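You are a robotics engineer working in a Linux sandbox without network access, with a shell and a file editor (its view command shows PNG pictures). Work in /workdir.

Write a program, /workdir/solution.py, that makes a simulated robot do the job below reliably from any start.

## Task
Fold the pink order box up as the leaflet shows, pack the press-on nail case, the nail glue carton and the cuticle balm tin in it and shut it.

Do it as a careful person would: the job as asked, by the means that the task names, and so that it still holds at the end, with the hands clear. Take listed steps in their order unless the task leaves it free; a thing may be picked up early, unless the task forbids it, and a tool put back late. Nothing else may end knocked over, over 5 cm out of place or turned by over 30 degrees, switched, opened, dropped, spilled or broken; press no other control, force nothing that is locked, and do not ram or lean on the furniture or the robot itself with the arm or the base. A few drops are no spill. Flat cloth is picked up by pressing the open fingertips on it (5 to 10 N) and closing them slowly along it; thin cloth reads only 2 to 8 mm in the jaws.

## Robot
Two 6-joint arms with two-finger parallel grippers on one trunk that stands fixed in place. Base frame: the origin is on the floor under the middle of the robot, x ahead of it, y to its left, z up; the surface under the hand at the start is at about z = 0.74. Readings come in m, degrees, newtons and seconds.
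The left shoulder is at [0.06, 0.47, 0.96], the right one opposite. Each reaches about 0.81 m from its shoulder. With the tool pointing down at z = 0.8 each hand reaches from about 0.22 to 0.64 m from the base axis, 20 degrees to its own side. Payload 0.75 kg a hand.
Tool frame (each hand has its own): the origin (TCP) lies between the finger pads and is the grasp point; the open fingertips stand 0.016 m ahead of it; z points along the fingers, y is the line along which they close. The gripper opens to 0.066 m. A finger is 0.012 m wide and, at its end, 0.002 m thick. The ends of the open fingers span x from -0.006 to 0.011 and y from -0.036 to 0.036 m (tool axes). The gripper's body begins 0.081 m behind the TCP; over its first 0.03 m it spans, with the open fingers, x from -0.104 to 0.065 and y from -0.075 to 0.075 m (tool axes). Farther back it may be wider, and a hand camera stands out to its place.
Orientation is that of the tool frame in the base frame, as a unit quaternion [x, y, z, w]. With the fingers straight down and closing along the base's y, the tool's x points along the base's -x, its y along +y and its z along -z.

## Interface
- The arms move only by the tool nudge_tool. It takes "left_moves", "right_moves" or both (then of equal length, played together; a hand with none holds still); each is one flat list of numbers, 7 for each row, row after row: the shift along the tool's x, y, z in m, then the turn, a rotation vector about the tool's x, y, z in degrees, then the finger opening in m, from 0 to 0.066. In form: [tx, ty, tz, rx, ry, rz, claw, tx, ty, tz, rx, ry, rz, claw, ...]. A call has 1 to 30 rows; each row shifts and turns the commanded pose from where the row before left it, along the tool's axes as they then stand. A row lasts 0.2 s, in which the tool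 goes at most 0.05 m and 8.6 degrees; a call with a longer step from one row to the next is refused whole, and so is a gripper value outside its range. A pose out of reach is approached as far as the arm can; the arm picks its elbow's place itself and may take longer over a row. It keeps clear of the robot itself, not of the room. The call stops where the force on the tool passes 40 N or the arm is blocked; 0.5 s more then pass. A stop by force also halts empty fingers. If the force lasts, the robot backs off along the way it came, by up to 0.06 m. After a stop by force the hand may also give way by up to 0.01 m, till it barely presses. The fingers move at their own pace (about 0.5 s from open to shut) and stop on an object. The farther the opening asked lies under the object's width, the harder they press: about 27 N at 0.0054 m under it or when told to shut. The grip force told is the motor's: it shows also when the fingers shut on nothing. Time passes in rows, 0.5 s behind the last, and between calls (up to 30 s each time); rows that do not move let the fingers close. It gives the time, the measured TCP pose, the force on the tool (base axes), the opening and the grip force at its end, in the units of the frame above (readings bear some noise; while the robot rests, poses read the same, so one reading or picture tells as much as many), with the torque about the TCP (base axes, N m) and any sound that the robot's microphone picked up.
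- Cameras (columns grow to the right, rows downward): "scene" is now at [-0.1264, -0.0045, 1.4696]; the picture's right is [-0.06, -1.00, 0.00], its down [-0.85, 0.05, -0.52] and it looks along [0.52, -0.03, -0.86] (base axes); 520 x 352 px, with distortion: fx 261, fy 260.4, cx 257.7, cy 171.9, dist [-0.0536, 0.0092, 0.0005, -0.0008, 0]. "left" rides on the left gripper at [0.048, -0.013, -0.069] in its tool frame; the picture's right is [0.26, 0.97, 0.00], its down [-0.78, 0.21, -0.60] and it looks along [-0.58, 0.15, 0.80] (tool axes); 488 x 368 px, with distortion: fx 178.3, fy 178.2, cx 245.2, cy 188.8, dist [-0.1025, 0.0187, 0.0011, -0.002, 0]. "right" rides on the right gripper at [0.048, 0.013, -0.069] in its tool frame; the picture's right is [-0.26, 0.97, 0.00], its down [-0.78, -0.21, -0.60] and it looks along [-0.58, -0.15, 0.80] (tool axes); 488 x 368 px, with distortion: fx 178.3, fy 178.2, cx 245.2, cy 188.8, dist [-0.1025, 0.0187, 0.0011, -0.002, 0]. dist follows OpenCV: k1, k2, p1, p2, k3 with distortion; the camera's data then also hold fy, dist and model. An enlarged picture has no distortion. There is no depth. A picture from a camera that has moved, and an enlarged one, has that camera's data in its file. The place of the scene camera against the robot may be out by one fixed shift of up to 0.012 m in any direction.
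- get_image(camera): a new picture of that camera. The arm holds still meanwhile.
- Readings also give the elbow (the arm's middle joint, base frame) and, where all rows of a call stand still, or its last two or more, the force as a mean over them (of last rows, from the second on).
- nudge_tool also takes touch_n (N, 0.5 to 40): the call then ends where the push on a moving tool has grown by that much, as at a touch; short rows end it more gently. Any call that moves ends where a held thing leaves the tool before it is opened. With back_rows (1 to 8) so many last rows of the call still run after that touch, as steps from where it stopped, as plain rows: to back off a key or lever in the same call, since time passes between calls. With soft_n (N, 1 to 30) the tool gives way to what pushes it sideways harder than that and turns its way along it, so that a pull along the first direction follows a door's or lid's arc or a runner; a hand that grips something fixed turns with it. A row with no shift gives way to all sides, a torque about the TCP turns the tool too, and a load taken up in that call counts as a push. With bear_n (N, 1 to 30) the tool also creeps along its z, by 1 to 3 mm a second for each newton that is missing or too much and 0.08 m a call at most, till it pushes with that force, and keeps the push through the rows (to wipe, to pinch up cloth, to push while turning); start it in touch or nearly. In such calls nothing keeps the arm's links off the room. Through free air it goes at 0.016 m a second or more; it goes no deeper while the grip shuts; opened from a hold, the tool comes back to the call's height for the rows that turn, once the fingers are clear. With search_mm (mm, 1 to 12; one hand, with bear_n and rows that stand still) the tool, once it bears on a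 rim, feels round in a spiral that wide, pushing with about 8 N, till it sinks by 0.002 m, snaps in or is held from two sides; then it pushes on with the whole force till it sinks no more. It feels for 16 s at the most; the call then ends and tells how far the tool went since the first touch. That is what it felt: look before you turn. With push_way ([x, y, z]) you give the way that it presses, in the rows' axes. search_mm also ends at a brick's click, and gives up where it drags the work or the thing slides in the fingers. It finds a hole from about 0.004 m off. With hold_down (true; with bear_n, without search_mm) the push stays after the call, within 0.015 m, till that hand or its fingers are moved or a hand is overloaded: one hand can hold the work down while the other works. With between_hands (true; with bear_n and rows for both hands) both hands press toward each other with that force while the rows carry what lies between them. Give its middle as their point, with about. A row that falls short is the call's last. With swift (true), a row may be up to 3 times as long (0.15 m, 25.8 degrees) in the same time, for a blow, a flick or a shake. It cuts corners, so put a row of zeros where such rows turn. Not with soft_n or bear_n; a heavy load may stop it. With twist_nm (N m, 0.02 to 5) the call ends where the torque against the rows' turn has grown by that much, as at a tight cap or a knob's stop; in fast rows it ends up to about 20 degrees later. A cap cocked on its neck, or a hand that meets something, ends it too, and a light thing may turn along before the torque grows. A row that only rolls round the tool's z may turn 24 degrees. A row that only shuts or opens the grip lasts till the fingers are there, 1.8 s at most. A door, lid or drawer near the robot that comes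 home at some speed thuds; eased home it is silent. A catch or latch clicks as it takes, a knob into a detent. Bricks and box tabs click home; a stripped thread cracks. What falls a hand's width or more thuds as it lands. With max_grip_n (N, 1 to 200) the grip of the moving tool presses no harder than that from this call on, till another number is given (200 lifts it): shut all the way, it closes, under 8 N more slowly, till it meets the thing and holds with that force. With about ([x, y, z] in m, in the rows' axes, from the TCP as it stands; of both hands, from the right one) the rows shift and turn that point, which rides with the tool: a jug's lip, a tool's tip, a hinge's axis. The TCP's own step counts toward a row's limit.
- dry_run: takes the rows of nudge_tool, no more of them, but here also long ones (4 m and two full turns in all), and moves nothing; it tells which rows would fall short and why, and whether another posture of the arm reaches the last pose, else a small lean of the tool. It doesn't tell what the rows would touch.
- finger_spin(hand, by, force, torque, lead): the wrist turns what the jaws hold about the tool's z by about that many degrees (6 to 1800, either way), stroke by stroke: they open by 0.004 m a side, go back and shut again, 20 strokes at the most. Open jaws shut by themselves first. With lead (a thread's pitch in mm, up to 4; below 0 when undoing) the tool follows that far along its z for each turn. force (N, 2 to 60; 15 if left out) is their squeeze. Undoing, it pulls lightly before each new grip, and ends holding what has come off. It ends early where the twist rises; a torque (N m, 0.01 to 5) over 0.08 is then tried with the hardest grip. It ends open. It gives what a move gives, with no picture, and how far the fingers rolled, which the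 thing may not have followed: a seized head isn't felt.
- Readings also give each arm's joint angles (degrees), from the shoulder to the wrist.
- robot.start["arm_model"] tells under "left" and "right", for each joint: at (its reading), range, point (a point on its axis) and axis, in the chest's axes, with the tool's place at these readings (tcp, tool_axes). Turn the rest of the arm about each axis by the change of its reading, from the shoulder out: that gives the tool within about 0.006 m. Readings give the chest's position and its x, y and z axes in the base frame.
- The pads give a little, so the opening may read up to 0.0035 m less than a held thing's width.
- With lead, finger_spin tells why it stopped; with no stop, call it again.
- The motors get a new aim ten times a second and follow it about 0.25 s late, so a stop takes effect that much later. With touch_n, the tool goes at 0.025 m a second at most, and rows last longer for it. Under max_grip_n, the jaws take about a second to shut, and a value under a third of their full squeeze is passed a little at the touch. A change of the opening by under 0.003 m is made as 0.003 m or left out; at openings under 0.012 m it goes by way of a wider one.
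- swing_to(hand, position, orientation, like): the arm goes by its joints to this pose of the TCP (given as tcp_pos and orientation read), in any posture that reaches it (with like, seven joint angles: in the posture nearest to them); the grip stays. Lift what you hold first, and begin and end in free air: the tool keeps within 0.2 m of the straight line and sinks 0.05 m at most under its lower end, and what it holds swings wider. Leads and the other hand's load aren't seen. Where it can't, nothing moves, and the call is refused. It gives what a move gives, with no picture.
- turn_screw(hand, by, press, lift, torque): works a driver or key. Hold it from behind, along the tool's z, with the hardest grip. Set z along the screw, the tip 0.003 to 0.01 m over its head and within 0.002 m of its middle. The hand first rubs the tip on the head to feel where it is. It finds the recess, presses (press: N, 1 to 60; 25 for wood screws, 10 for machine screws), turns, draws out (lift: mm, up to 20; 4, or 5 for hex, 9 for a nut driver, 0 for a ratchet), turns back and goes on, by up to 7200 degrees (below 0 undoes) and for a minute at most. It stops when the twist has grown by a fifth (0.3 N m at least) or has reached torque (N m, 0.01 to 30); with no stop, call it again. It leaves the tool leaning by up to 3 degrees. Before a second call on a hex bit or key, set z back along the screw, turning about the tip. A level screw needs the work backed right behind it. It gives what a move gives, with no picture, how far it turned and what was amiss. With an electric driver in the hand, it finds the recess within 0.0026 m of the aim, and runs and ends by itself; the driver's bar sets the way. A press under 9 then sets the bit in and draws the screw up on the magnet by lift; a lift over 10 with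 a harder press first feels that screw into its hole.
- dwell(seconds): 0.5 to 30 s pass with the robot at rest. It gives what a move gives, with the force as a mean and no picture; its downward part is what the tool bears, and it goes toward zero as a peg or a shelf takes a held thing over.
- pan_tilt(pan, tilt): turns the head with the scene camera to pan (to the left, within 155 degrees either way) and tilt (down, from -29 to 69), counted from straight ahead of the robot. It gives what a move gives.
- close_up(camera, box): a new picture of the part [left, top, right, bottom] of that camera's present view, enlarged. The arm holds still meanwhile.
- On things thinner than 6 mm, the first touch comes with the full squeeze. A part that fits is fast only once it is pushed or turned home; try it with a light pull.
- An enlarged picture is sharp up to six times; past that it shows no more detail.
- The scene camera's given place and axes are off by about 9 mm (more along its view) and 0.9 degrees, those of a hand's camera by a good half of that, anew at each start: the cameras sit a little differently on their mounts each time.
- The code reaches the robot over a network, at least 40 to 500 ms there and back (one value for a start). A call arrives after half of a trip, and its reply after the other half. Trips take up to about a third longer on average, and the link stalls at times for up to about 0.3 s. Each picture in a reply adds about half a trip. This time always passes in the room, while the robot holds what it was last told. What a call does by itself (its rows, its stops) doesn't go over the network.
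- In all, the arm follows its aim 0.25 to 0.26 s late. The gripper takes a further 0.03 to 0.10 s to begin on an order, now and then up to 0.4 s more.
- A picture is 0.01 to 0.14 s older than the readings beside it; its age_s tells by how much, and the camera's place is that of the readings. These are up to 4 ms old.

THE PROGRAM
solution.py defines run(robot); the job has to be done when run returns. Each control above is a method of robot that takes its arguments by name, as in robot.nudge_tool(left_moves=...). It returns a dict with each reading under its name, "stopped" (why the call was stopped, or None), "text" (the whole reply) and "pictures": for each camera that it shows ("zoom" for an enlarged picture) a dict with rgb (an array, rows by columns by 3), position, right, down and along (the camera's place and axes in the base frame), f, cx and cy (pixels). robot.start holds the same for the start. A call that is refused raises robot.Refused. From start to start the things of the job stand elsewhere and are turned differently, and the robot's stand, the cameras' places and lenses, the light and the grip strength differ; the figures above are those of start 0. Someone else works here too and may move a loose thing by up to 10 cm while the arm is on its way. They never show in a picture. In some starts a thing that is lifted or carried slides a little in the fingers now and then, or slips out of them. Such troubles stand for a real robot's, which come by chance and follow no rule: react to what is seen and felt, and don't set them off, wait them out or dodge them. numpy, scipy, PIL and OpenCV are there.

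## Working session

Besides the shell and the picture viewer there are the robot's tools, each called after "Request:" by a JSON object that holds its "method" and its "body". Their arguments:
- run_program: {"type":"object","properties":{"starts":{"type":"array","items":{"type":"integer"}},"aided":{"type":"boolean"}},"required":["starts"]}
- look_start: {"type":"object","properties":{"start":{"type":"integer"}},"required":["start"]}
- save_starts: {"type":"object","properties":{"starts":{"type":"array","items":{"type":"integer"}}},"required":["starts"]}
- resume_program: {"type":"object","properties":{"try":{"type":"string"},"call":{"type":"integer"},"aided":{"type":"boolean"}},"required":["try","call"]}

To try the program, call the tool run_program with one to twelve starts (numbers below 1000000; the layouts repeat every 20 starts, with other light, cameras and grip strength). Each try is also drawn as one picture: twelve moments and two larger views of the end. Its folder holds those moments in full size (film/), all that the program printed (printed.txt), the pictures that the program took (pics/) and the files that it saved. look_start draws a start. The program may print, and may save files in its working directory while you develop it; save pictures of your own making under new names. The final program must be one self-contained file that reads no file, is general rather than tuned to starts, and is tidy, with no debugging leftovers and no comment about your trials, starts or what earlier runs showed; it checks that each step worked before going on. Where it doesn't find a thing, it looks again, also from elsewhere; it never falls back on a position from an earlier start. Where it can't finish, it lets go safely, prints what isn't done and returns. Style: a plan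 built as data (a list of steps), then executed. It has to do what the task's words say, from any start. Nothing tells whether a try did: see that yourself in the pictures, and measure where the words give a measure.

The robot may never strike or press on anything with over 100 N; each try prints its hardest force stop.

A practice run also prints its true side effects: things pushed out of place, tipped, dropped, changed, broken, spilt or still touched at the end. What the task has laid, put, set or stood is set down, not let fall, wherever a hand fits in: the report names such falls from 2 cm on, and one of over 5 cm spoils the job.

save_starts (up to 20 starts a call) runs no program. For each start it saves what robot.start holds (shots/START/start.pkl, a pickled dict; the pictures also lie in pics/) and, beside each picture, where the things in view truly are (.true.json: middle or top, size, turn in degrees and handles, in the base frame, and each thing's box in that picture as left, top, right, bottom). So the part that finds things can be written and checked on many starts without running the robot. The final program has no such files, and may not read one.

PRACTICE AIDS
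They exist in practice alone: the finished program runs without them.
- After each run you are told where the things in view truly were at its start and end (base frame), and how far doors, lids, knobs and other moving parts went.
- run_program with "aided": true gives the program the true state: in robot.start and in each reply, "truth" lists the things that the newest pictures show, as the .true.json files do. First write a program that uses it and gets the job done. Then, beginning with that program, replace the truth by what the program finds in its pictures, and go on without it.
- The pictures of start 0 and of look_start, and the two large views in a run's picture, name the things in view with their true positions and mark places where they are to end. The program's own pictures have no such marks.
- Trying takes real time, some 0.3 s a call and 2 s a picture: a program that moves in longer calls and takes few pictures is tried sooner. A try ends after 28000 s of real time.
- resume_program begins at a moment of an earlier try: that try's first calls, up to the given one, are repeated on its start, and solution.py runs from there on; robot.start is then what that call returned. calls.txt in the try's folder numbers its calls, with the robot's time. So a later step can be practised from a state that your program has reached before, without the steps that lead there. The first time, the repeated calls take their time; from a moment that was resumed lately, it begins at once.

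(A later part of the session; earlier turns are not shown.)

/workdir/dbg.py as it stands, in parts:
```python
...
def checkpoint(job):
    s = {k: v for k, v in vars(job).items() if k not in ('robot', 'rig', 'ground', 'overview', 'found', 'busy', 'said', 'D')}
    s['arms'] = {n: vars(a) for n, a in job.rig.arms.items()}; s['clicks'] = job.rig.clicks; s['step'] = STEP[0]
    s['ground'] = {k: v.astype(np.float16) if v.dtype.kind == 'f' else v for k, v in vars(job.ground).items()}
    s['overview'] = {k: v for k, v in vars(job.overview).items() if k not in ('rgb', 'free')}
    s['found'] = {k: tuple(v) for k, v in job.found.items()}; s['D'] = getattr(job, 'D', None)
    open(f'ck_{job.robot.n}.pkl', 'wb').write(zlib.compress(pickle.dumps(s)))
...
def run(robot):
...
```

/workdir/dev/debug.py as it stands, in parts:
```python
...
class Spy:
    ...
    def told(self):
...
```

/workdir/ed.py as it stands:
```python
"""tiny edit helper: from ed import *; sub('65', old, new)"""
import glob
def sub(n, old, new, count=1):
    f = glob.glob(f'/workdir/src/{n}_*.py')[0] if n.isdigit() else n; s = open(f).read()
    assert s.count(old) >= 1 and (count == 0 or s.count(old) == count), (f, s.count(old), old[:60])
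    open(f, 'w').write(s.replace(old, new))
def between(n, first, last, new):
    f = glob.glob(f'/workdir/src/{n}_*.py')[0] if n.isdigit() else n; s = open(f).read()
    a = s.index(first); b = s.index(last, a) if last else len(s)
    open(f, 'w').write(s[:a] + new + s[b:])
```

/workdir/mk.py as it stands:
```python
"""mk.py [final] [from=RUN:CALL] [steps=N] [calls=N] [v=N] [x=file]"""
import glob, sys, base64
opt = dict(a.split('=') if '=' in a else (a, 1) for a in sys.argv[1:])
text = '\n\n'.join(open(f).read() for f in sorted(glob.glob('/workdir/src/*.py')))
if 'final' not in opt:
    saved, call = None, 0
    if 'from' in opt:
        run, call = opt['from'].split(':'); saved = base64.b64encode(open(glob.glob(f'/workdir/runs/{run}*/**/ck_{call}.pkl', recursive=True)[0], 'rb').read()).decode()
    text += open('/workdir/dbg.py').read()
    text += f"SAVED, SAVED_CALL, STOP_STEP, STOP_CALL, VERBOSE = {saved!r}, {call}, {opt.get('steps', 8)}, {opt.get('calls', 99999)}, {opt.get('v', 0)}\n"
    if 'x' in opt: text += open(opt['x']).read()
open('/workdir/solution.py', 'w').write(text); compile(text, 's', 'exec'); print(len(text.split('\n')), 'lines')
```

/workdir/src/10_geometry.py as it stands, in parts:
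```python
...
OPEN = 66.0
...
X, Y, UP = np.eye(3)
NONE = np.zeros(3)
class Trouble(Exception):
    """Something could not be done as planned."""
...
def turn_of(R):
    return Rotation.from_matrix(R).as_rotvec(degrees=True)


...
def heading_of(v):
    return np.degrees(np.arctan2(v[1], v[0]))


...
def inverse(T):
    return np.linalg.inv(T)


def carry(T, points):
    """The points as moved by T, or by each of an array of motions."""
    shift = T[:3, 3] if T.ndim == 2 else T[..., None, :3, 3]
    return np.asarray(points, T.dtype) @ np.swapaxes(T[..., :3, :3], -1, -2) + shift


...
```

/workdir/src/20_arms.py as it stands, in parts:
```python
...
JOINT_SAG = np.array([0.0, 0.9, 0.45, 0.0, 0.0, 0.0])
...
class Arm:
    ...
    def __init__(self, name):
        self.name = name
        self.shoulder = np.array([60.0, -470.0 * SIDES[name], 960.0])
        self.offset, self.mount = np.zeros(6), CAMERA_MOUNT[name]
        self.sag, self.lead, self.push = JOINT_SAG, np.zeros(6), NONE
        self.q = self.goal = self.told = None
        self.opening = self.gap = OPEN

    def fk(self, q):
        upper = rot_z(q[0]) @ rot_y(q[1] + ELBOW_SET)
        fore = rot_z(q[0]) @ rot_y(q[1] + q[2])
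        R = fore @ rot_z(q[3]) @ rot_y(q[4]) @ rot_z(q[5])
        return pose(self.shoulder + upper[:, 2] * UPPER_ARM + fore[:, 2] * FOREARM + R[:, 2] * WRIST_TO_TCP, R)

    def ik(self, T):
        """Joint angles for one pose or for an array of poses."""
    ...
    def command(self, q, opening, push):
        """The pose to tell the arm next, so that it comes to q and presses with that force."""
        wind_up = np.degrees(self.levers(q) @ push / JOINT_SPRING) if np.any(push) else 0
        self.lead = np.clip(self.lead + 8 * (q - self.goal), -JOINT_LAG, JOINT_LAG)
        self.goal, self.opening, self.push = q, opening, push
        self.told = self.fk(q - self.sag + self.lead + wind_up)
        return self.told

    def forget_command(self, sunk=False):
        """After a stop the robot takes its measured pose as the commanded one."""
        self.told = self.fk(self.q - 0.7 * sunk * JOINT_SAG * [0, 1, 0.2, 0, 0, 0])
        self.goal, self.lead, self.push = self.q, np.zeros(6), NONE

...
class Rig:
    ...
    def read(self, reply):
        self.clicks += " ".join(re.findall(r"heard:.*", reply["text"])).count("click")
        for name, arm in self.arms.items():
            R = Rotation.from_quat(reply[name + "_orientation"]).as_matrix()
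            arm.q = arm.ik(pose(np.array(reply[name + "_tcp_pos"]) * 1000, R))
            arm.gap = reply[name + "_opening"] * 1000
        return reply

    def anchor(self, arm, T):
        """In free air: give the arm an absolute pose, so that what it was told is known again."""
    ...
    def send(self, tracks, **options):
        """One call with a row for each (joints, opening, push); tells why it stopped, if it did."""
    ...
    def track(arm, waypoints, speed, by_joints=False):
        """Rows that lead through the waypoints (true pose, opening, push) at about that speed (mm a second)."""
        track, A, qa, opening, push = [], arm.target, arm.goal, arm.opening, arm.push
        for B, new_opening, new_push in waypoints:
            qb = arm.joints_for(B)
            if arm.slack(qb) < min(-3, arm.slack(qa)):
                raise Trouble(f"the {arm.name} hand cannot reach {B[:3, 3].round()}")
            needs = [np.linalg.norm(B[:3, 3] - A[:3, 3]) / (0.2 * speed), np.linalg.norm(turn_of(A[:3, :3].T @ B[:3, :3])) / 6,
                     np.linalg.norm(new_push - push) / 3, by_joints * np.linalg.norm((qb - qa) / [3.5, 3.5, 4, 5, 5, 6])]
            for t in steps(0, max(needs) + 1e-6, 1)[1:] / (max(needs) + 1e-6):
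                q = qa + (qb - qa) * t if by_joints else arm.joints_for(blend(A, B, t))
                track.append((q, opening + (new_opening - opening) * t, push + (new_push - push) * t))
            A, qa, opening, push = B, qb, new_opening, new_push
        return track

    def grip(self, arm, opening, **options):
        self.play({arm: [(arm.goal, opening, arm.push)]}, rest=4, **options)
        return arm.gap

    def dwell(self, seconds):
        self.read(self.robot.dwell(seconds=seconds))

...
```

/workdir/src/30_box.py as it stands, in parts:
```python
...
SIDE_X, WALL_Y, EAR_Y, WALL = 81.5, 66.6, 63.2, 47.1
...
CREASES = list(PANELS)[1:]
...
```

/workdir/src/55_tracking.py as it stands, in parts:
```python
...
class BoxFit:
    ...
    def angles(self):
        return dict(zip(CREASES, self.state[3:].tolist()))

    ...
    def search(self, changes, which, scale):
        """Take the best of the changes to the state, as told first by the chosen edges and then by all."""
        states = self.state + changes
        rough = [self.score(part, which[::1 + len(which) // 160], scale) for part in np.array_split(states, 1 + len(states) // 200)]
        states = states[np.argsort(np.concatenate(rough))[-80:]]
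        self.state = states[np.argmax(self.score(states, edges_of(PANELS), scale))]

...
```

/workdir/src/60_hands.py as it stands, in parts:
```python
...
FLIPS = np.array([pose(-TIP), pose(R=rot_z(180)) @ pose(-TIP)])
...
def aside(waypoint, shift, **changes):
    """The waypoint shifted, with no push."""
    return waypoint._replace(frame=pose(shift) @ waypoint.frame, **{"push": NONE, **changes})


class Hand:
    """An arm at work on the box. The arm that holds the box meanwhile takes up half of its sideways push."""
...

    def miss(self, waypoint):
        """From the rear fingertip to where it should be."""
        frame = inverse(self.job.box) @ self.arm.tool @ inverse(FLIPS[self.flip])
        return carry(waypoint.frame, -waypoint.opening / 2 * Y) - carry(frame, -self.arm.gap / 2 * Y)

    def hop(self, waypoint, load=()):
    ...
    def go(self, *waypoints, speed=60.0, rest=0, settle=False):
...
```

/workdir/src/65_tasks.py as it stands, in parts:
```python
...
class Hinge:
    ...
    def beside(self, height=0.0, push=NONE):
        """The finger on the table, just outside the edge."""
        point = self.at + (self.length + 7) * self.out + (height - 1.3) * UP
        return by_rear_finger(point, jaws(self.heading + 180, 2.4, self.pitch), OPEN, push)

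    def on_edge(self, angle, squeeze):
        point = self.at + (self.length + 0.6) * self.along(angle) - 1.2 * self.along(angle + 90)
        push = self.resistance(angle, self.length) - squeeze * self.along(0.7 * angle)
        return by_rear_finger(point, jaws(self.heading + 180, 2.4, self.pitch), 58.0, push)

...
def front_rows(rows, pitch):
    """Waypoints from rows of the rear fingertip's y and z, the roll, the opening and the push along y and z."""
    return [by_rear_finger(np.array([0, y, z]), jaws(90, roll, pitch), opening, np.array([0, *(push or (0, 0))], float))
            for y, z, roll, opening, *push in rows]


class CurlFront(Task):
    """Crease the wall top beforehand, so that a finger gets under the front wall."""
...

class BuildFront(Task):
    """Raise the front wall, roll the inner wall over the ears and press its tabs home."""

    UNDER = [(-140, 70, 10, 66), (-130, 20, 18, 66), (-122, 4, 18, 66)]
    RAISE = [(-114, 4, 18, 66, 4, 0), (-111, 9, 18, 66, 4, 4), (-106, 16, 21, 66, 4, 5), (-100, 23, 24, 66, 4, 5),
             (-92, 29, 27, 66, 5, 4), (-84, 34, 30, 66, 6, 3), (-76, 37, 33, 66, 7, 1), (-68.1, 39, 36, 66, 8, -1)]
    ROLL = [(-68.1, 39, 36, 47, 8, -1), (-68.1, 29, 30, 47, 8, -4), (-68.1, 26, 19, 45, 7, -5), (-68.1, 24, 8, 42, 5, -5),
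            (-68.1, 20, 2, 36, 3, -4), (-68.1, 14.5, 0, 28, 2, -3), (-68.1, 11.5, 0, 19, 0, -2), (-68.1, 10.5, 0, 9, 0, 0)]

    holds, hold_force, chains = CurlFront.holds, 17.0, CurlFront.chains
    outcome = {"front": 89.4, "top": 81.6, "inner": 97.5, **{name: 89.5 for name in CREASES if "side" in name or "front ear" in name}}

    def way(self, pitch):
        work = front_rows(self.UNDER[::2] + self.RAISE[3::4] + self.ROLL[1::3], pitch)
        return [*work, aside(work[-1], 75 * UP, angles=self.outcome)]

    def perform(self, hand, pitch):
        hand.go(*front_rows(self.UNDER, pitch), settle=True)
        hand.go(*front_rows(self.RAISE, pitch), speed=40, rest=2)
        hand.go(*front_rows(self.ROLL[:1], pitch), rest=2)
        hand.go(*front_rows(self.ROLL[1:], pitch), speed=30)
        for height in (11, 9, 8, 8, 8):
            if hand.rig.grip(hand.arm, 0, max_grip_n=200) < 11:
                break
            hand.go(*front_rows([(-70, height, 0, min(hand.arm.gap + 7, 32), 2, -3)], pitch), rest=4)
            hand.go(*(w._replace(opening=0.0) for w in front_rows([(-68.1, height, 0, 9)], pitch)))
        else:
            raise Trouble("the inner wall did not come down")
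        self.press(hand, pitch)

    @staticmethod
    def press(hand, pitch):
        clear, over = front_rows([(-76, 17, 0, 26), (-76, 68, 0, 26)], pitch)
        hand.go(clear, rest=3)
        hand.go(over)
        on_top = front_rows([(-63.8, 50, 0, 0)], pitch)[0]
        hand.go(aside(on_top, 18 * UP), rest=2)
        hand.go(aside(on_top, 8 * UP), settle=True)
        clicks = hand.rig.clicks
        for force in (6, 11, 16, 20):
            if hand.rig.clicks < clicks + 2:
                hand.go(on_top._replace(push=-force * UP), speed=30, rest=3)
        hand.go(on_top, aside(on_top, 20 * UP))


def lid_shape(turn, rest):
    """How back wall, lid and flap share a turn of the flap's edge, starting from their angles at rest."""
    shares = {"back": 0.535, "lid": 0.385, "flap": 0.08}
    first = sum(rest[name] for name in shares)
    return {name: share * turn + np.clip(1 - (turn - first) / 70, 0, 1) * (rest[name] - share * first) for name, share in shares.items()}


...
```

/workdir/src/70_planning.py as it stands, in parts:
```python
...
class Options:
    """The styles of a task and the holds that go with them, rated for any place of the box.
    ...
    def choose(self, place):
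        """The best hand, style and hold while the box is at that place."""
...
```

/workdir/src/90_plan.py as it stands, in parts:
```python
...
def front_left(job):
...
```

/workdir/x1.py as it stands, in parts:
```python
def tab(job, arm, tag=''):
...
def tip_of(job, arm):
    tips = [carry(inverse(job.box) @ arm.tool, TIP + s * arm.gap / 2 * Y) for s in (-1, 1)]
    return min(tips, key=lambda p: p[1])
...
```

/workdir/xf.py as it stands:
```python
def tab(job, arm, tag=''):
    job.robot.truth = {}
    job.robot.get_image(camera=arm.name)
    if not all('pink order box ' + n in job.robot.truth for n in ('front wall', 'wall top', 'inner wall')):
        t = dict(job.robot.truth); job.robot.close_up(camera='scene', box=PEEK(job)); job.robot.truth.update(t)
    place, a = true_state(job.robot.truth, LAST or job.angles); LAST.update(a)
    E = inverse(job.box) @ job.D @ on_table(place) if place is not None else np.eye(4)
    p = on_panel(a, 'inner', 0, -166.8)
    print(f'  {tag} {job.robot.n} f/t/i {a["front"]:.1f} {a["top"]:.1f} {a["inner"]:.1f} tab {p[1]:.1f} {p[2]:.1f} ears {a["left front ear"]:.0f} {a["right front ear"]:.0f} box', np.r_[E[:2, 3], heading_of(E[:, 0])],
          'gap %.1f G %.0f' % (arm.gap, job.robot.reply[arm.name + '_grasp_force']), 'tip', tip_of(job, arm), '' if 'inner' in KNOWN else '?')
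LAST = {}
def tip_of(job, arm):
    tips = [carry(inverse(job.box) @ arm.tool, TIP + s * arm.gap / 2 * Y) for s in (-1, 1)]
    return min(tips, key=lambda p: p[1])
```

```bash
cd /workdir
python3 - <<'E'
from ed import *
between('20','    def forget_command(self','    @property\n    def tool','''    def forget_command(self):
        """Take the measured pose as the commanded one, as the robot does at the start and after a stop."""
        self.told, self.goal, self.lead, self.sag, self.push = self.fk(self.q), self.q, np.zeros(6), JOINT_SAG, NONE

''')
between('20','    def anchor(self','    def send(','''    def anchor(self, arm, T=None):
        """Tell the arm as an absolute pose what it was last told, or else T."""
        if T is not None:
            arm.told, arm.goal, arm.lead, arm.sag, arm.push = T, arm.ik(T), np.zeros(6), JOINT_SAG, NONE
        try:
            self.read(self.robot.swing_to(hand=arm.name, position=list(arm.told[:3, 3] / 1000),
                                          orientation=list(Rotation.from_matrix(arm.told[:3, :3]).as_quat())))
        except self.robot.Refused:
            arm.forget_command()

''')
between('20','    def send(','    @staticmethod\n    def track','''    def send(self, tracks, **options):
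        """One call with a row for each (joints, opening, push); tells how many rows were run.

        Card that leaves the fingers stops the robot, but is no reason to give up."""
        states, moves = {arm: [dict(vars(arm))] for arm in tracks}, {arm.name + "_moves": [] for arm in tracks}
        for arm, track in tracks.items():
            for row in track:
                shift = inverse(arm.told) @ arm.command(*row)
                moves[arm.name + "_moves"] += [float(value) for value in (*shift[:3, 3] / 1000, *turn_of(shift[:3, :3]), row[1] / 1000)]
                states[arm].append(dict(vars(arm)))
        try:
            reply = self.robot.nudge_tool(**moves, **options)
        except self.robot.Refused as refusal:
            reply = {"stopped": f"refused: {refusal}"}
        why = reply["stopped"] or ("out of reach" if "short" in reply["text"] else "")
        count = int(re.search(r"row (\\d+)", why).group(1)) if "left the tool" in why else len(track) * (not why)
        for arm in tracks:
            vars(arm).update(states[arm][count])
        if "text" in reply:
            self.read(reply)
        for arm in self.arms.values() if why else ():
            self.anchor(arm) if count else arm.forget_command()
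        if not count:
            raise Trouble(f"a move was stopped: {why}")
        return count

    def play(self, tracks, rest=0, **options):
        """Run {arm: [(joints, opening, push), ...]}, and then so many rows at rest."""
        first, count = 0, max(len(track) for track in tracks.values()) + rest
        tracks = {arm: list(track) + [track[-1]] * (count - len(track)) for arm, track in tracks.items()}
        while first < count:
            first += self.send({arm: track[first:first + 30] for arm, track in tracks.items()}, **options)

''')
E
cat xf.py > x1.py; cat >> x1.py <<'E'
def EXTRA(job):
    L, R = job.rig.arms['left'], job.rig.arms['right']; hand = Hand(job, L, 1, R); pitch = -24; T = lambda tag: tab(job, L, tag)
    hand.go(*front_rows([(-68.1, 20, 2, 34, 3, -4), (-68.1, 14.5, 0, 26, 2, -4)], pitch), speed=30); T('r3')
    hand.go(*front_rows([(-68.1, 9, 0, 28, 2, -7), (-68.1, 4, 0, 31, 2, -7)], pitch), speed=30, rest=2); T('dive')
    hand.go(*front_rows([(-68.1, 4, 0, 26, 0, -2)], pitch), speed=30, rest=2); T('26')
    checkpoint(job)
    for o in (21, 17, 13):
        hand.go(*front_rows([(-68.1, 4, 0, o, 0, -2)], pitch), speed=30, rest=3); T(f'{o}')
    checkpoint(job)
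    for f in (10, 16, 200, 16, 8, 5):
        hand.rig.grip(hand.arm, 0, max_grip_n=f); T(f'g{f}')
    checkpoint(job)
    raise Trouble('x')
E
python3 mk.py from=075:582 x=x1.py
```

```text
2222 lines
```

Request:
{"method": "resume_program", "body": {"try": "075_start5", "call": 582, "aided": true}}

```text
start 5: the program ran to its end; ended at 1469 s after 26 calls; force stops 0; side effects: order box is still touched; order box front is still touched; order box inner is still touched; picture: runs/077_start5/film.png
truly, at the start (base frame, m): pink order box middle [0.327, -0.139, 0.741], turned -146.0 degrees; press-on nail case middle [0.509, -0.004, 0.756], turned -132.0 degrees; pink order box inside top [0.328, -0.14, 0.743], turned -146.0 degrees; nail glue carton middle [0.45, 0.05, 0.756], turned -132.0 degrees; cuticle balm tin middle [0.394, 0.1, 0.756], turned -132.0 degrees; pink order box left front ear middle [0.362, -0.003, 0.741], turned to -0.0 degrees (shut 90.0, open 0.0); order board middle [0.45, 0.05, 0.744], turned -132.0 degrees; pink order box back wall middle [0.378, -0.214, 0.741], turned to -0.0 degrees (shut 90.0, open 0.0); pink order box right side middle [0.24, -0.198, 0.741], turned to -0.0 degrees (shut 90.0, open 0.0); pink order box front wall middle [0.276, -0.064, 0.741], turned to -0.0 degrees (shut 90.0, open 0.0); pink order box inner wall middle [0.246, -0.02, 0.741], turned to 0.0 degrees (shut 90.0, open 0.0); pink order box left side middle [0.414, -0.08, 0.741], turned to -0.0 degrees (shut 90.0, open 0.0); pink order box wall top middle [0.261, -0.042, 0.741], turned to -0.0 degrees (shut 90.0, open 0.0); pink order box right back ear middle [0.29, -0.272, 0.741], turned to 0.0 degrees (shut 90.0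, open 0.0); pink order box right front ear middle [0.188, -0.121, 0.741], turned to -0.0 degrees (shut 90.0, open 0.0); pink order box left back ear middle [0.464, -0.154, 0.741], turned to 0.0 degrees (shut 90.0, open 0.0)
truly, at the end (base frame, m): pink order box middle [0.363, -0.109, 0.741], turned -131.0 degrees; pink order box inside top [0.364, -0.11, 0.743], turned -131.0 degrees; nail glue carton middle [0.45, 0.05, 0.756], turned -132.0 degrees; cuticle balm tin middle [0.394, 0.1, 0.756], turned -132.0 degrees; pink order box front wall middle [0.312, -0.066, 0.765], turned to 89.7 degrees (shut 90.0, open 0.0); pink order box inner wall middle [0.317, -0.07, 0.767], turned to 103.6 degrees (shut 90.0, open 0.0); pink order box wall top middle [0.315, -0.068, 0.789], turned to 76.7 degrees (shut 90.0, open 0.0); pink order box back wall middle [0.431, -0.168, 0.742], turned to 0.0 degrees (shut 90.0, open 0.0); pink order box right back ear middle [0.375, -0.192, 0.765], turned to 90.2 degrees (shut 90.0, open 0.0); pink order box left back ear middle [0.447, -0.109, 0.765], turned to 89.1 degrees (shut 90.0, open 0.0); pink order box right side middle [0.31, -0.171, 0.765], turned to 90.4 degrees (shut 90.0, open 0.0); pink order box left side middle [0.416, -0.047, 0.765], turned to 89.9 degrees (shut 90.0, open 0.0); pink order box lid middle [0.496, -0.223, 0.742], turned to -0.1 degrees (shut 90.0, open 0.0); pink order box right lid wing middle [0.436, -0.297, 0.742], turned to 0.1 degrees (shut 90.0, open 0.0); order board middle [0.45, 0.05, 0.744], turned -132.0 degrees; pink order box left lid wing middle [0.559, -0.153, 0.742], turned to 0.1 degrees (shut 90.0, open 0.0)
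truly, parts that move: pink order box left front ear turns from 90 (shut) to 0 (open) degrees: -0 at the start, -0 to -0 on the way, -0 at the end; pink order box back wall turns from 90 (shut) to 0 (open) degrees: -0 at the start, -0 to 0.1 on the way, 0 at the end; pink order box right side turns from 90 (shut) to 0 (open) degrees: -0 at the start, -0 to 90.5 on the way, 90.4 at the end; pink order box front wall turns from 90 (shut) to 0 (open) degrees: -0 at the start, -0 to 90.6 on the way, 89.7 at the end; pink order box inner wall turns from 90 (shut) to 0 (open) degrees: 0 at the start, 0 to 109.1 on the way, 103.6 at the end; pink order box left side turns from 90 (shut) to 0 (open) degrees: -0 at the start, -0 to 90.7 on the way, 89.9 at the end; pink order box wall top turns from 90 (shut) to 0 (open) degrees: -0 at the start, -0 to 98.3 on the way, 76.7 at the end; pink order box right back ear turns from 90 (shut) to 0 (open) degrees: 0 at the start, 0 to 90.2 on the way, 90.2 at the end
   # 583 ['stopped in row 4 (left hand): the held thing left the tool; the commanded pose is now the measured one']
  r3 586 f/t/i 90.6 98.3 57.1 tab -40.5 5.1 ears 91 89 box [-1.   3.1  1.8] gap 24.4 G 3 tip [ -1.7 -62.3  17.1] 
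  dive 588 f/t/i 90.3 97.6 55.1 tab -38.6 6.2 ears 91 89 box [-0.9  3.   1.8] gap 30.4 G 0 tip [ -2.8 -62.5   5.4] 
  26 590 f/t/i 89.5 97.5 59.7 tab -41.9 5.1 ears 91 89 box [-1.1  3.   1.9] gap 26.9 G 5 tip [ -2.4 -62.1   5.7] 
  21 592 f/t/i 88.6 89.9 71.8 tab -45.3 5.0 ears 91 89 box [-1.1  2.9  1.9] gap 23.0 G 11 tip [ -2.5 -62.6   5.8] 
  17 594 f/t/i 88.6 80.6 86.1 tab -49.3 4.9 ears 91 89 box [-1.3  2.8  1.9] gap 19.3 G 13 tip [ -2.8 -62.6   5.8] 
  13 596 f/t/i 89.1 72.9 99.0 tab -53.6 4.8 ears 91 89 box [-1.5  2.9  2. ] gap 15.2 G 12 tip [ -2.5 -62.8   6.2] 
  g10 598 f/t/i 89.1 72.6 99.5 tab -53.8 4.8 ears 91 89 box [-1.5  2.9  2. ] gap 15.0 G 8 tip [ -2.4 -62.8   6.1] 
  g16 600 f/t/i 89.9 69.4 109.1 tab -59.0 4.5 ears 91 89 box [-1.6  2.8  2. ] gap 10.1 G 16 tip [ -2.7 -62.3   6.3] 
  g200 602 f/t/i 89.7 75.9 104.4 tab -60.3 3.8 ears 91 89 box [-1.7  2.9  2.1] gap 8.3 G 29 tip [ -2.4 -62.2   6.3] 
  g16 604 f/t/i 89.7 76.0 104.4 tab -60.3 3.8 ears 91 89 box [-1.7  3.   2.2] gap 8.5 G 18 tip [ -2.4 -62.2   6.3] 
  g8 606 f/t/i 89.7 76.1 104.2 tab -60.3 3.8 ears 91 89 box [-1.7  2.9  2.2] gap 8.7 G 9 tip [ -2.3 -62.4   6.3] 
  g5 608 f/t/i 89.7 76.7 103.7 tab -60.3 3.7 ears 91 89 box [-1.7  2.9  2.2] gap 9.0 G 6 tip [ -2.4 -62.6   6.2] 
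STOPPED x step 2 call 608
```

```bash
cd /workdir && cat xf.py > x1.py; cat >> x1.py <<'E'
def EXTRA(job):
    L, R = job.rig.arms['left'], job.rig.arms['right']; hand = Hand(job, L, 1, R); pitch = -24; T = lambda tag: tab(job, L, tag)
    hand.rig.grip(hand.arm, 0, max_grip_n=200); T('g')
    y = tip_of(job, L)[1]
    for r in (-3, -6, 0):
        hand.go(*front_rows([(y - 4.3, 6, r, 0, 0, -3)], pitch), speed=30, rest=3); T(f'roll {r}')
    hand.go(*front_rows([(y - 6, 7, 0, 20)], pitch), rest=3); T('open')
    job.rig.dwell(5); T('wait')
    hand.go(*front_rows([(y - 6, 62, 0, 20)], pitch), rest=1); T('up')
    on_top = front_rows([(y + 5.9, 50, 0, 0)], pitch)[0]
    hand.go(aside(on_top, 12 * UP), rest=2)
    hand.go(aside(on_top, 7 * UP), settle=True); T('over')
    for force in (3, 6, 11, 16):
        hand.go(on_top._replace(push=-force * UP), speed=30, rest=3); T(f'p{force}')
    hand.go(on_top, aside(on_top, 20 * UP)); T('off')
    checkpoint(job)
    raise Trouble('x')
E
python3 mk.py from=077:608 x=x1.py
```

```text
2226 lines
```

Request:
{"method": "resume_program", "body": {"try": "077_start5", "call": 608, "aided": true}}

```text
start 5: the program ran to its end; ended at 1505 s after 31 calls; force stops 0; side effects: order box is still touched; picture: runs/078_start5/film.png
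truly, at the start (base frame, m): pink order box middle [0.327, -0.139, 0.741], turned -146.0 degrees; press-on nail case middle [0.509, -0.004, 0.756], turned -132.0 degrees; pink order box inside top [0.328, -0.14, 0.743], turned -146.0 degrees; nail glue carton middle [0.45, 0.05, 0.756], turned -132.0 degrees; cuticle balm tin middle [0.394, 0.1, 0.756], turned -132.0 degrees; pink order box left front ear middle [0.362, -0.003, 0.741], turned to -0.0 degrees (shut 90.0, open 0.0); order board middle [0.45, 0.05, 0.744], turned -132.0 degrees; pink order box back wall middle [0.378, -0.214, 0.741], turned to -0.0 degrees (shut 90.0, open 0.0); pink order box right side middle [0.24, -0.198, 0.741], turned to -0.0 degrees (shut 90.0, open 0.0); pink order box front wall middle [0.276, -0.064, 0.741], turned to -0.0 degrees (shut 90.0, open 0.0); pink order box inner wall middle [0.246, -0.02, 0.741], turned to 0.0 degrees (shut 90.0, open 0.0); pink order box left side middle [0.414, -0.08, 0.741], turned to -0.0 degrees (shut 90.0, open 0.0); pink order box wall top middle [0.261, -0.042, 0.741], turned to -0.0 degrees (shut 90.0, open 0.0); pink order box right back ear middle [0.29, -0.272, 0.741], turned to 0.0 degrees (shut 90.0, open 0.0); pink order box right front ear middle [0.188, -0.121, 0.741], turned to -0.0 degrees (shut 90.0, open 0.0); pink order box left back ear middle [0.464, -0.154, 0.741], turned to 0.0 degrees (shut 90.0, open 0.0)
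truly, at the end (base frame, m): pink order box middle [0.363, -0.108, 0.741], turned -130.0 degrees; press-on nail case middle [0.509, -0.004, 0.756], turned -132.0 degrees; pink order box inside top [0.364, -0.109, 0.743], turned -130.0 degrees; nail glue carton middle [0.45, 0.05, 0.756], turned -132.0 degrees; cuticle balm tin middle [0.394, 0.1, 0.756], turned -132.0 degrees; pink order box wall top middle [0.314, -0.067, 0.788], turned to 94.8 degrees (shut 90.0, open 0.0); pink order box back wall middle [0.431, -0.166, 0.742], turned to 0.0 degrees (shut 90.0, open 0.0); pink order box right back ear middle [0.375, -0.191, 0.765], turned to 90.2 degrees (shut 90.0, open 0.0); pink order box front wall middle [0.312, -0.065, 0.765], turned to 89.4 degrees (shut 90.0, open 0.0); pink order box inner wall middle [0.317, -0.069, 0.765], turned to 84.3 degrees (shut 90.0, open 0.0); pink order box left back ear middle [0.447, -0.107, 0.765], turned to 89.1 degrees (shut 90.0, open 0.0); pink order box right side middle [0.31, -0.17, 0.765], turned to 90.4 degrees (shut 90.0, open 0.0); pink order box left side middle [0.416, -0.046, 0.765], turned to 89.9 degrees (shut 90.0, open 0.0); pink order box lid middle [0.496, -0.222, 0.742], turned to -0.1 degrees (shut 90.0, open 0.0); pink order box right lid wing middle [0.437, -0.295, 0.742], turned to 0.1 degrees (shut 90.0, open 0.0); pink order box left lid wing middle [0.56, -0.151, 0.742], turned to 0.1 degrees (shut 90.0, open 0.0)
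truly, parts that move: pink order box left front ear turns from 90 (shut) to 0 (open) degrees: -0 at the start, -0 to -0 on the way, -0 at the end; pink order box back wall turns from 90 (shut) to 0 (open) degrees: -0 at the start, -0 to 0.1 on the way, 0 at the end; pink order box right side turns from 90 (shut) to 0 (open) degrees: -0 at the start, -0 to 90.5 on the way, 90.4 at the end; pink order box front wall turns from 90 (shut) to 0 (open) degrees: -0 at the start, -0 to 90.6 on the way, 89.4 at the end; pink order box inner wall turns from 90 (shut) to 0 (open) degrees: 0 at the start, 0 to 109.1 on the way, 84.3 at the end; pink order box left side turns from 90 (shut) to 0 (open) degrees: -0 at the start, -0 to 90.7 on the way, 89.9 at the end; pink order box wall top turns from 90 (shut) to 0 (open) degrees: -0 at the start, -0 to 98.3 on the way, 94.8 at the end; pink order box right back ear turns from 90 (shut) to 0 (open) degrees: 0 at the start, 0 to 90.2 on the way, 90.2 at the end
  g 610 f/t/i 89.7 76.7 103.7 tab -60.3 3.7 ears 91 89 box [-1.8  2.9  2.2] gap 8.3 G 29 tip [ -2.7 -62.4   6.1] 
  roll -3 612 f/t/i 90.1 77.4 103.1 tab -60.4 3.6 ears 91 89 box [-2.   2.7  2.2] gap 8.3 G 29 tip [ -3.  -62.8   6.4] 
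  roll -6 614 f/t/i 90.4 77.9 102.6 tab -60.3 3.5 ears 91 89 box [-2.2  2.3  2.1] gap 8.5 G 29 tip [ -3.  -63.3   6.8] 
  roll 0 616 f/t/i 89.7 77.4 103.0 tab -60.3 3.6 ears 91 89 box [-2.2  2.2  2.1] gap 8.3 G 29 tip [ -2.8 -63.    6.1] 
   # 617 ['heard: click, click']
  open 618 f/t/i 89.5 80.6 98.5 tab -59.2 3.3 ears 91 89 box [-2.3  2.2  2.2] gap 18.2 G 0 tip [  0.8 -65.3   8.2] 
  wait 620 f/t/i 89.5 80.6 98.5 tab -59.2 3.3 ears 91 89 box [-2.4  2.2  2.2] gap 18.2 G 0 tip [  1.1 -65.    8. ] 
  up 622 f/t/i 89.5 80.6 98.5 tab -59.2 3.3 ears 91 89 box [-2.4  2.2  2.2] gap 18.2 G 0 tip [  1.  -67.6  53.7] 
  over 629 f/t/i 89.5 80.6 98.4 tab -59.1 3.3 ears 91 89 box [-2.6  2.   2.3] gap 0.0 G 21 tip [  4.  -55.6  58.5] 
  p3 631 f/t/i 90.5 83.7 95.4 tab -59.1 2.8 ears 91 89 box [-2.6  2.   2.3] gap 0.0 G 22 tip [  3.4 -55.3  53.5] 
  p6 633 f/t/i 89.8 85.1 94.0 tab -59.1 2.7 ears 91 89 box [-2.5  2.1  2.3] gap 0.0 G 21 tip [  3.4 -55.8  53.4] 
  p11 635 f/t/i 90.5 93.5 85.6 tab -59.1 1.6 ears 91 89 box [-2.6  2.   2.3] gap 0.0 G 22 tip [  3.4 -55.1  52.7] 
  p16 637 f/t/i 90.3 94.1 85.0 tab -59.1 1.6 ears 91 89 box [-2.6  2.   2.3] gap 0.0 G 22 tip [  3.3 -55.3  52.5] 
  off 639 f/t/i 89.4 94.8 84.3 tab -59.1 1.6 ears 91 89 box [-2.6  2.   2.3] gap 0.0 G 22 tip [  3.3 -57.5  65. ] 
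STOPPED x step 2 call 639
```

```bash
cd /workdir
python3 - <<'E'
from ed import *
between('65','class BuildFront(Task):','def lid_shape(','''class BuildFront(Task):
    """Raise the front wall, roll the inner wall over the ears, pinch it at its foot and press its tabs home."""

    RAISE = [(-114, 4, 18, 66, 4, 0), (-111, 9, 18, 66, 4, 4), (-106, 16, 21, 66, 4, 5), (-100, 23, 24, 66, 4, 5),
             (-92, 29, 28, 66, 5, 4), (-84, 34, 32, 66, 6, 3), (-76, 38, 36, 66, 7, 1), (-68.1, 41, 42, 66, 7, -1)]
    ROLL = [(-68.1, 41, 42, 45, 7, -1), (-68.1, 30, 32, 44, 7, -4), (-68.1, 27, 19, 42, 7, -5), (-68.1, 24, 8, 40, 5, -5),
            (-68.1, 20, 2, 34, 3, -4), (-68.1, 14.5, 0, 26, 2, -4)]
    DIVE = [(-68.1, 9, 0, 28, 2, -7), (-68.1, 4, 0, 31, 2, -7)]

    holds, hold_force, chains = CurlFront.holds, 17.0, [{"front": (-3, 92), "top": (20, 100), "inner": (-5, 110)}]
    outcome = {"front": 89.5, "top": 92.0, "inner": 87.0, **{name: 90.0 for name in CREASES if "side" in name or "front ear" in name}}

    def rise(self, pitch):
        """From free air until the front wall is up; it may have got part of the way before."""
        front = self.angles["front"]
        if front < 28:
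            return front_rows([(-140, 70, 10, 66), (-130, 20, 18, 66), (-122, 4, 18, 66), *self.RAISE], pitch)
        rows = [(y, z, 42, *rest) for y, z, _, *rest in self.RAISE if heading_of([-WALL_Y - y, z]) > min(front, 90) - 28]
        return front_rows([(rows[0][0] - 10, z, 42, 66) for z in (80, 50, rows[0][1])] + rows, pitch)

    def way(self, pitch):
        rise, roll = self.rise(pitch), front_rows(self.ROLL[::3] + self.DIVE[1:], pitch)
        return [rise[0], *rise[2:-1:3], *roll, aside(roll[-1], 80 * UP, angles=self.outcome)]

    def perform(self, hand, pitch):
        rise = self.rise(pitch)
        hand.go(*rise[:3], settle=True)
        hand.go(*rise[3:], speed=40, rest=2)
        hand.go(*front_rows(self.ROLL[:1], pitch), rest=2)
        hand.go(*front_rows(self.ROLL[1:], pitch), speed=30)
        self.press(hand, pitch, self.pinch_foot(hand, pitch))

    def pinch_foot(self, hand, pitch):
        """Bring the tabs over their slots; tells where the wall's outer face was felt."""
        for _ in range(4):
            hand.go(*front_rows(self.DIVE, pitch), speed=30, rest=2)
            hand.go(*front_rows([(-68.1, 4, 0, opening, 0, -2) for opening in (26, 21, 17, 13)], pitch), speed=12, rest=2)
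            hand.rig.grip(hand.arm, 0, max_grip_n=16)
            if hand.rig.grip(hand.arm, 0, max_grip_n=200) < 10:
                face = hand.rear_tip[1]
                hand.go(*front_rows([(face - 1, 5, 0, 18)], pitch), rest=5)
                if hand.arm.squeeze < 2:
                    return face
        raise Trouble("the inner wall did not stay down")

    @staticmethod
    def press(hand, pitch, face):
        hand.go(*front_rows([(face - 5, 12, 0, 20), (face - 5, 68, 0, 20)], pitch))
        on_top = front_rows([(face + 5.2, 50, 0, 0)], pitch)[0]
        hand.go(aside(on_top, 16 * UP), rest=3)
        hand.go(aside(on_top, 9 * UP), settle=True)
        for force in (5, 11, 16):
            hand.go(on_top._replace(push=-force * UP), speed=30, rest=3)
        hand.go(on_top, aside(on_top, 20 * UP))


''')
sub('60','''    def miss(self, waypoint):
        """From the rear fingertip to where it should be."""
        frame = inverse(self.job.box) @ self.arm.tool @ inverse(FLIPS[self.flip])
        return carry(waypoint.frame, -waypoint.opening / 2 * Y) - carry(frame, -self.arm.gap / 2 * Y)
''','''    @property
    def rear_tip(self):
        return carry(inverse(self.job.box) @ self.arm.tool @ inverse(FLIPS[self.flip]), -self.arm.gap / 2 * Y)

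    def miss(self, waypoint):
        """From the rear fingertip to where it should be."""
        return carry(waypoint.frame, -waypoint.opening / 2 * Y) - self.rear_tip
''')
sub('20','''            arm.gap = reply[name + "_opening"] * 1000''','''            arm.gap, arm.squeeze = reply[name + "_opening"] * 1000, reply[name + "_grasp_force"]''')
sub('20','''        self.opening = self.gap = OPEN''','''        self.opening, self.gap, self.squeeze = OPEN, OPEN, 0.0''')
sub('20','''np.linalg.norm(new_push - push) / 3, by_joints * np.linalg.norm((qb - qa) / [3.5, 3.5, 4, 5, 5, 6])]''','''np.linalg.norm(new_push - push) / 3, by_joints * np.linalg.norm((qb - qa) / [3.5, 3.5, 4, 5, 5, 6])]''')
E
cat xf.py > x1.py; cat >> x1.py <<'E'
def EXTRA(job):
    task = front_left(job)[0]; c = Options(task).choose(job.place); job.ck = 0; job.t0 = 0
    def perform(hand, pitch):
        T = lambda tag: tab(job, hand.arm, tag)
        hinge, squeeze = task.hinge(pitch), 6.0
        hand.go(hinge.beside(8), settle=True)
        hand.go(hinge.beside(0, -6 * UP), speed=30, rest=1); T('down')
        hinge.at = hinge.at - np.clip(hand.miss(hinge.beside())[2], -4, 4) * UP
        touch = hinge.on_edge(0, squeeze)
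        hand.go(touch._replace(push=touch.push - 2 * UP), speed=30, rest=3); T('touch')
        for part in ((1, 2, 4, 6, 9, 12), (15, 18, 21, 24), (27, 30, 33), (36, 39, 43), (46, 50), (53, 56)):
            hand.go(*(hinge.on_edge(angle, squeeze) for angle in part), rest=1); T(f'{part[-1]}'); print('     want', hand.rear_tip + hand.miss(hinge.on_edge(part[-1], 0)))
        hand.go(hinge.on_edge(34, 3), hinge.on_edge(24, 3), aside(hinge.on_edge(19, 0), 3 * hinge.out, opening=OPEN)); T('off')
        raise Trouble('x')
    task.perform = perform; job.perform(task, c)
E
grep -n "inner wall's edge" -A4 runs/073_start5/printed.txt | cut -c1-150; python3 mk.py from=073:438 x=x1.py
```

```text
5:@438 t1088 inner wall's edge: L(-16,)1 m19 hold [-0. 35.  3.] lean 0 cpu 0
6-  see 440 [0.87] mv 1 err [-0.5  1.9 -0.1] top -6/-0
7-  see 444 [0.94] mv 3 err [1.2 1.9 0.4] top -6/-0
8-  see 456 [0.82] mv 3 err [0.2 1.4 0.1] top -6/-6 inner -2/-2
9:@456 t1140 inner wall's edge: L(-24,)1 m22 hold [-0. 10.  3.] lean 14 cpu 0
10-  see 458 [0.9] mv 1 err [-0.1  1.6 -0. ] top -6/2
11-  see 463 [0.83] mv 2 err [0.8 1.2 0.3] top -7/2
12-  see 476 [0.86] mv 1 err [0.1 1.6 0.1] top -7/-7 inner 1/1
13:@476 t1195 inner wall's edge: L(-24,)0 m19 hold [-0. 35.  3.] lean 0 cpu 0
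14-  see 478 [0.87] mv 0 err [ 0.   1.6 -0. ] top -8/6
15-  see 483 [0.93] mv 1 err [0.1 1.7 0.1] front 5/0 top -8/6
16-  see 498 [0.88] mv 3 err [0.2 1.7 0.1] top -4/-4 inner 7/7
17-@498 t1253 move R [ 352. -108. -135.] > [ 360. -108. -137.] > [ 368. -108. -139.] cpu 2
2238 lines
```

Request:
{"method": "resume_program", "body": {"try": "073_start5", "call": 438, "aided": true}}

```text
start 5: the program ran to its end; ended at 1127 s after 25 calls; force stops 0; side effects: order box is still touched; picture: runs/079_start5/film.png
truly, at the start (base frame, m): pink order box middle [0.327, -0.139, 0.741], turned -146.0 degrees; press-on nail case middle [0.509, -0.004, 0.756], turned -132.0 degrees; pink order box inside top [0.328, -0.14, 0.743], turned -146.0 degrees; nail glue carton middle [0.45, 0.05, 0.756], turned -132.0 degrees; cuticle balm tin middle [0.394, 0.1, 0.756], turned -132.0 degrees; pink order box left front ear middle [0.362, -0.003, 0.741], turned to -0.0 degrees (shut 90.0, open 0.0); order board middle [0.45, 0.05, 0.744], turned -132.0 degrees; pink order box back wall middle [0.378, -0.214, 0.741], turned to -0.0 degrees (shut 90.0, open 0.0); pink order box right side middle [0.24, -0.198, 0.741], turned to -0.0 degrees (shut 90.0, open 0.0); pink order box front wall middle [0.276, -0.064, 0.741], turned to -0.0 degrees (shut 90.0, open 0.0); pink order box inner wall middle [0.246, -0.02, 0.741], turned to 0.0 degrees (shut 90.0, open 0.0); pink order box left side middle [0.414, -0.08, 0.741], turned to -0.0 degrees (shut 90.0, open 0.0); pink order box wall top middle [0.261, -0.042, 0.741], turned to -0.0 degrees (shut 90.0, open 0.0); pink order box right back ear middle [0.29, -0.272, 0.741], turned to 0.0 degrees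 (shut 90.0, open 0.0); pink order box right front ear middle [0.188, -0.121, 0.741], turned to -0.0 degrees (shut 90.0, open 0.0); pink order box left back ear middle [0.464, -0.154, 0.741], turned to 0.0 degrees (shut 90.0, open 0.0)
truly, at the end (base frame, m): pink order box middle [0.354, -0.108, 0.741], turned -135.0 degrees; press-on nail case middle [0.509, -0.004, 0.756], turned -132.0 degrees; pink order box inside top [0.356, -0.109, 0.743], turned -135.0 degrees; nail glue carton middle [0.45, 0.05, 0.756], turned -132.0 degrees; cuticle balm tin middle [0.394, 0.1, 0.756], turned -132.0 degrees; pink order box inner wall middle [0.255, -0.007, 0.754], turned to 18.8 degrees (shut 90.0, open 0.0); pink order box wall top middle [0.272, -0.024, 0.743], turned to 6.9 degrees (shut 90.0, open 0.0); pink order box back wall middle [0.418, -0.172, 0.741], turned to 0.0 degrees (shut 90.0, open 0.0); pink order box front wall middle [0.291, -0.044, 0.742], turned to 0.9 degrees (shut 90.0, open 0.0); pink order box right back ear middle [0.359, -0.192, 0.766], turned to 90.2 degrees (shut 90.0, open 0.0); pink order box left back ear middle [0.439, -0.114, 0.766], turned to 89.1 degrees (shut 90.0, open 0.0); pink order box right side middle [0.296, -0.166, 0.765], turned to 87.5 degrees (shut 90.0, open 0.0); pink order box left front ear middle [0.348, -0.025, 0.766], turned to 89.5 degrees (shut 90.0, open 0.0); pink order box right front ear middle [0.272, -0.1, 0.766], turned to 88.8 degrees (shut 90.0, open 0.0); pink order box left side middle [0.413, -0.05, 0.765], turned to 88.1 degrees (shut 90.0, open 0.0); pink order box lid middle [0.478, -0.233, 0.742], turned to 0.1 degrees (shut 90.0, open 0.0)
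truly, parts that move: pink order box left front ear turns from 90 (shut) to 0 (open) degrees: -0 at the start, -0 to 89.5 on the way, 89.5 at the end; pink order box back wall turns from 90 (shut) to 0 (open) degrees: -0 at the start, -1.4 to -0 on the way, 0 at the end; pink order box right side turns from 90 (shut) to 0 (open) degrees: -0 at the start, -0 to 87.5 on the way, 87.5 at the end; pink order box front wall turns from 90 (shut) to 0 (open) degrees: -0 at the start, -0 to 5.2 on the way, 0.9 at the end; pink order box inner wall turns from 90 (shut) to 0 (open) degrees: 0 at the start, 0 to 41.4 on the way, 18.8 at the end; pink order box left side turns from 90 (shut) to 0 (open) degrees: -0 at the start, -0 to 89 on the way, 88.1 at the end; pink order box wall top turns from 90 (shut) to 0 (open) degrees: -0 at the start, -0.2 to 19.5 on the way, 6.9 at the end; pink order box right back ear turns from 90 (shut) to 0 (open) degrees: 0 at the start, 0 to 90.2 on the way, 90.2 at the end
@0 t0 inner wall's edge: L(-16,)1 m19 hold [-0. 35.  3.] lean 0 cpu 2
  see 440 [0.89] mv 1 err [-0.5  1.8 -0.1] top -6/-0
  see 444 [0.93] mv 3 err [1.2 1.9 0.3] top -6/-0
  down 447 f/t/i -0.0 -0.0 0.2 tab -166.8 1.7 ears 90 89 box [-1.3 -1.9 -0.3] gap 65.3 G 0 tip [   4.8 -171.2    2.4] 
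  touch 449 f/t/i -0.0 0.0 0.1 tab -166.8 1.6 ears 90 89 box [-1.3 -1.8 -0.3] gap 59.3 G 4 tip [   4.7 -164.1    2.4] 
  12 451 f/t/i 1.5 0.3 0.2 tab -166.8 4.6 ears 90 89 box [-1.4 -1.6 -0.3] gap 58.9 G 3 tip [   4.9 -164.3    5.1] 
     want [   4.8 -163.    13. ]
  24 453 f/t/i 4.1 3.3 2.7 tab -165.9 13.9 ears 90 89 box [-1.5 -1.6 -0.3] gap 59.1 G 4 tip [   5.  -163.    14.2] 
     want [   4.8 -160.    23.1]
  33 455 f/t/i 4.2 6.6 6.1 tab -164.5 19.7 ears 90 89 box [-1.5 -1.5 -0.3] gap 59.6 G 6 tip [   5.  -161.7   20.1] 
     want [   4.8 -156.4   30.1]
  43 457 f/t/i 2.5 12.3 12.1 tab -161.5 26.3 ears 90 89 box [-1.6 -1.2 -0.2] gap 60.0 G 7 tip [   5.2 -159.    26.3] 
     want [   4.8 -151.1   37.2]
  50 459 f/t/i -0.0 19.5 26.2 tab -152.4 37.0 ears 90 89 box [-1.7 -1.  -0.1] gap 59.6 G 6 tip [   5.7 -150.2   35.5] 
     want [   4.8 -146.8   41.5]
  56 461 f/t/i 5.2 18.6 41.4 tab -139.1 50.6 ears 90 89 box [-1.7 -1.  -0.1] gap 58.2 G 2 tip [   5.  -137.9   44.8] 
     want [   4.8 -142.6   44.8]
  off 463 f/t/i 0.9 6.9 18.8 tab -161.8 23.9 ears 90 89 box [-1.7 -1.  -0.1] gap 66.0 G 0 tip [   5.1 -168.8   15.7] 
STOPPED x step 2 call 463
```

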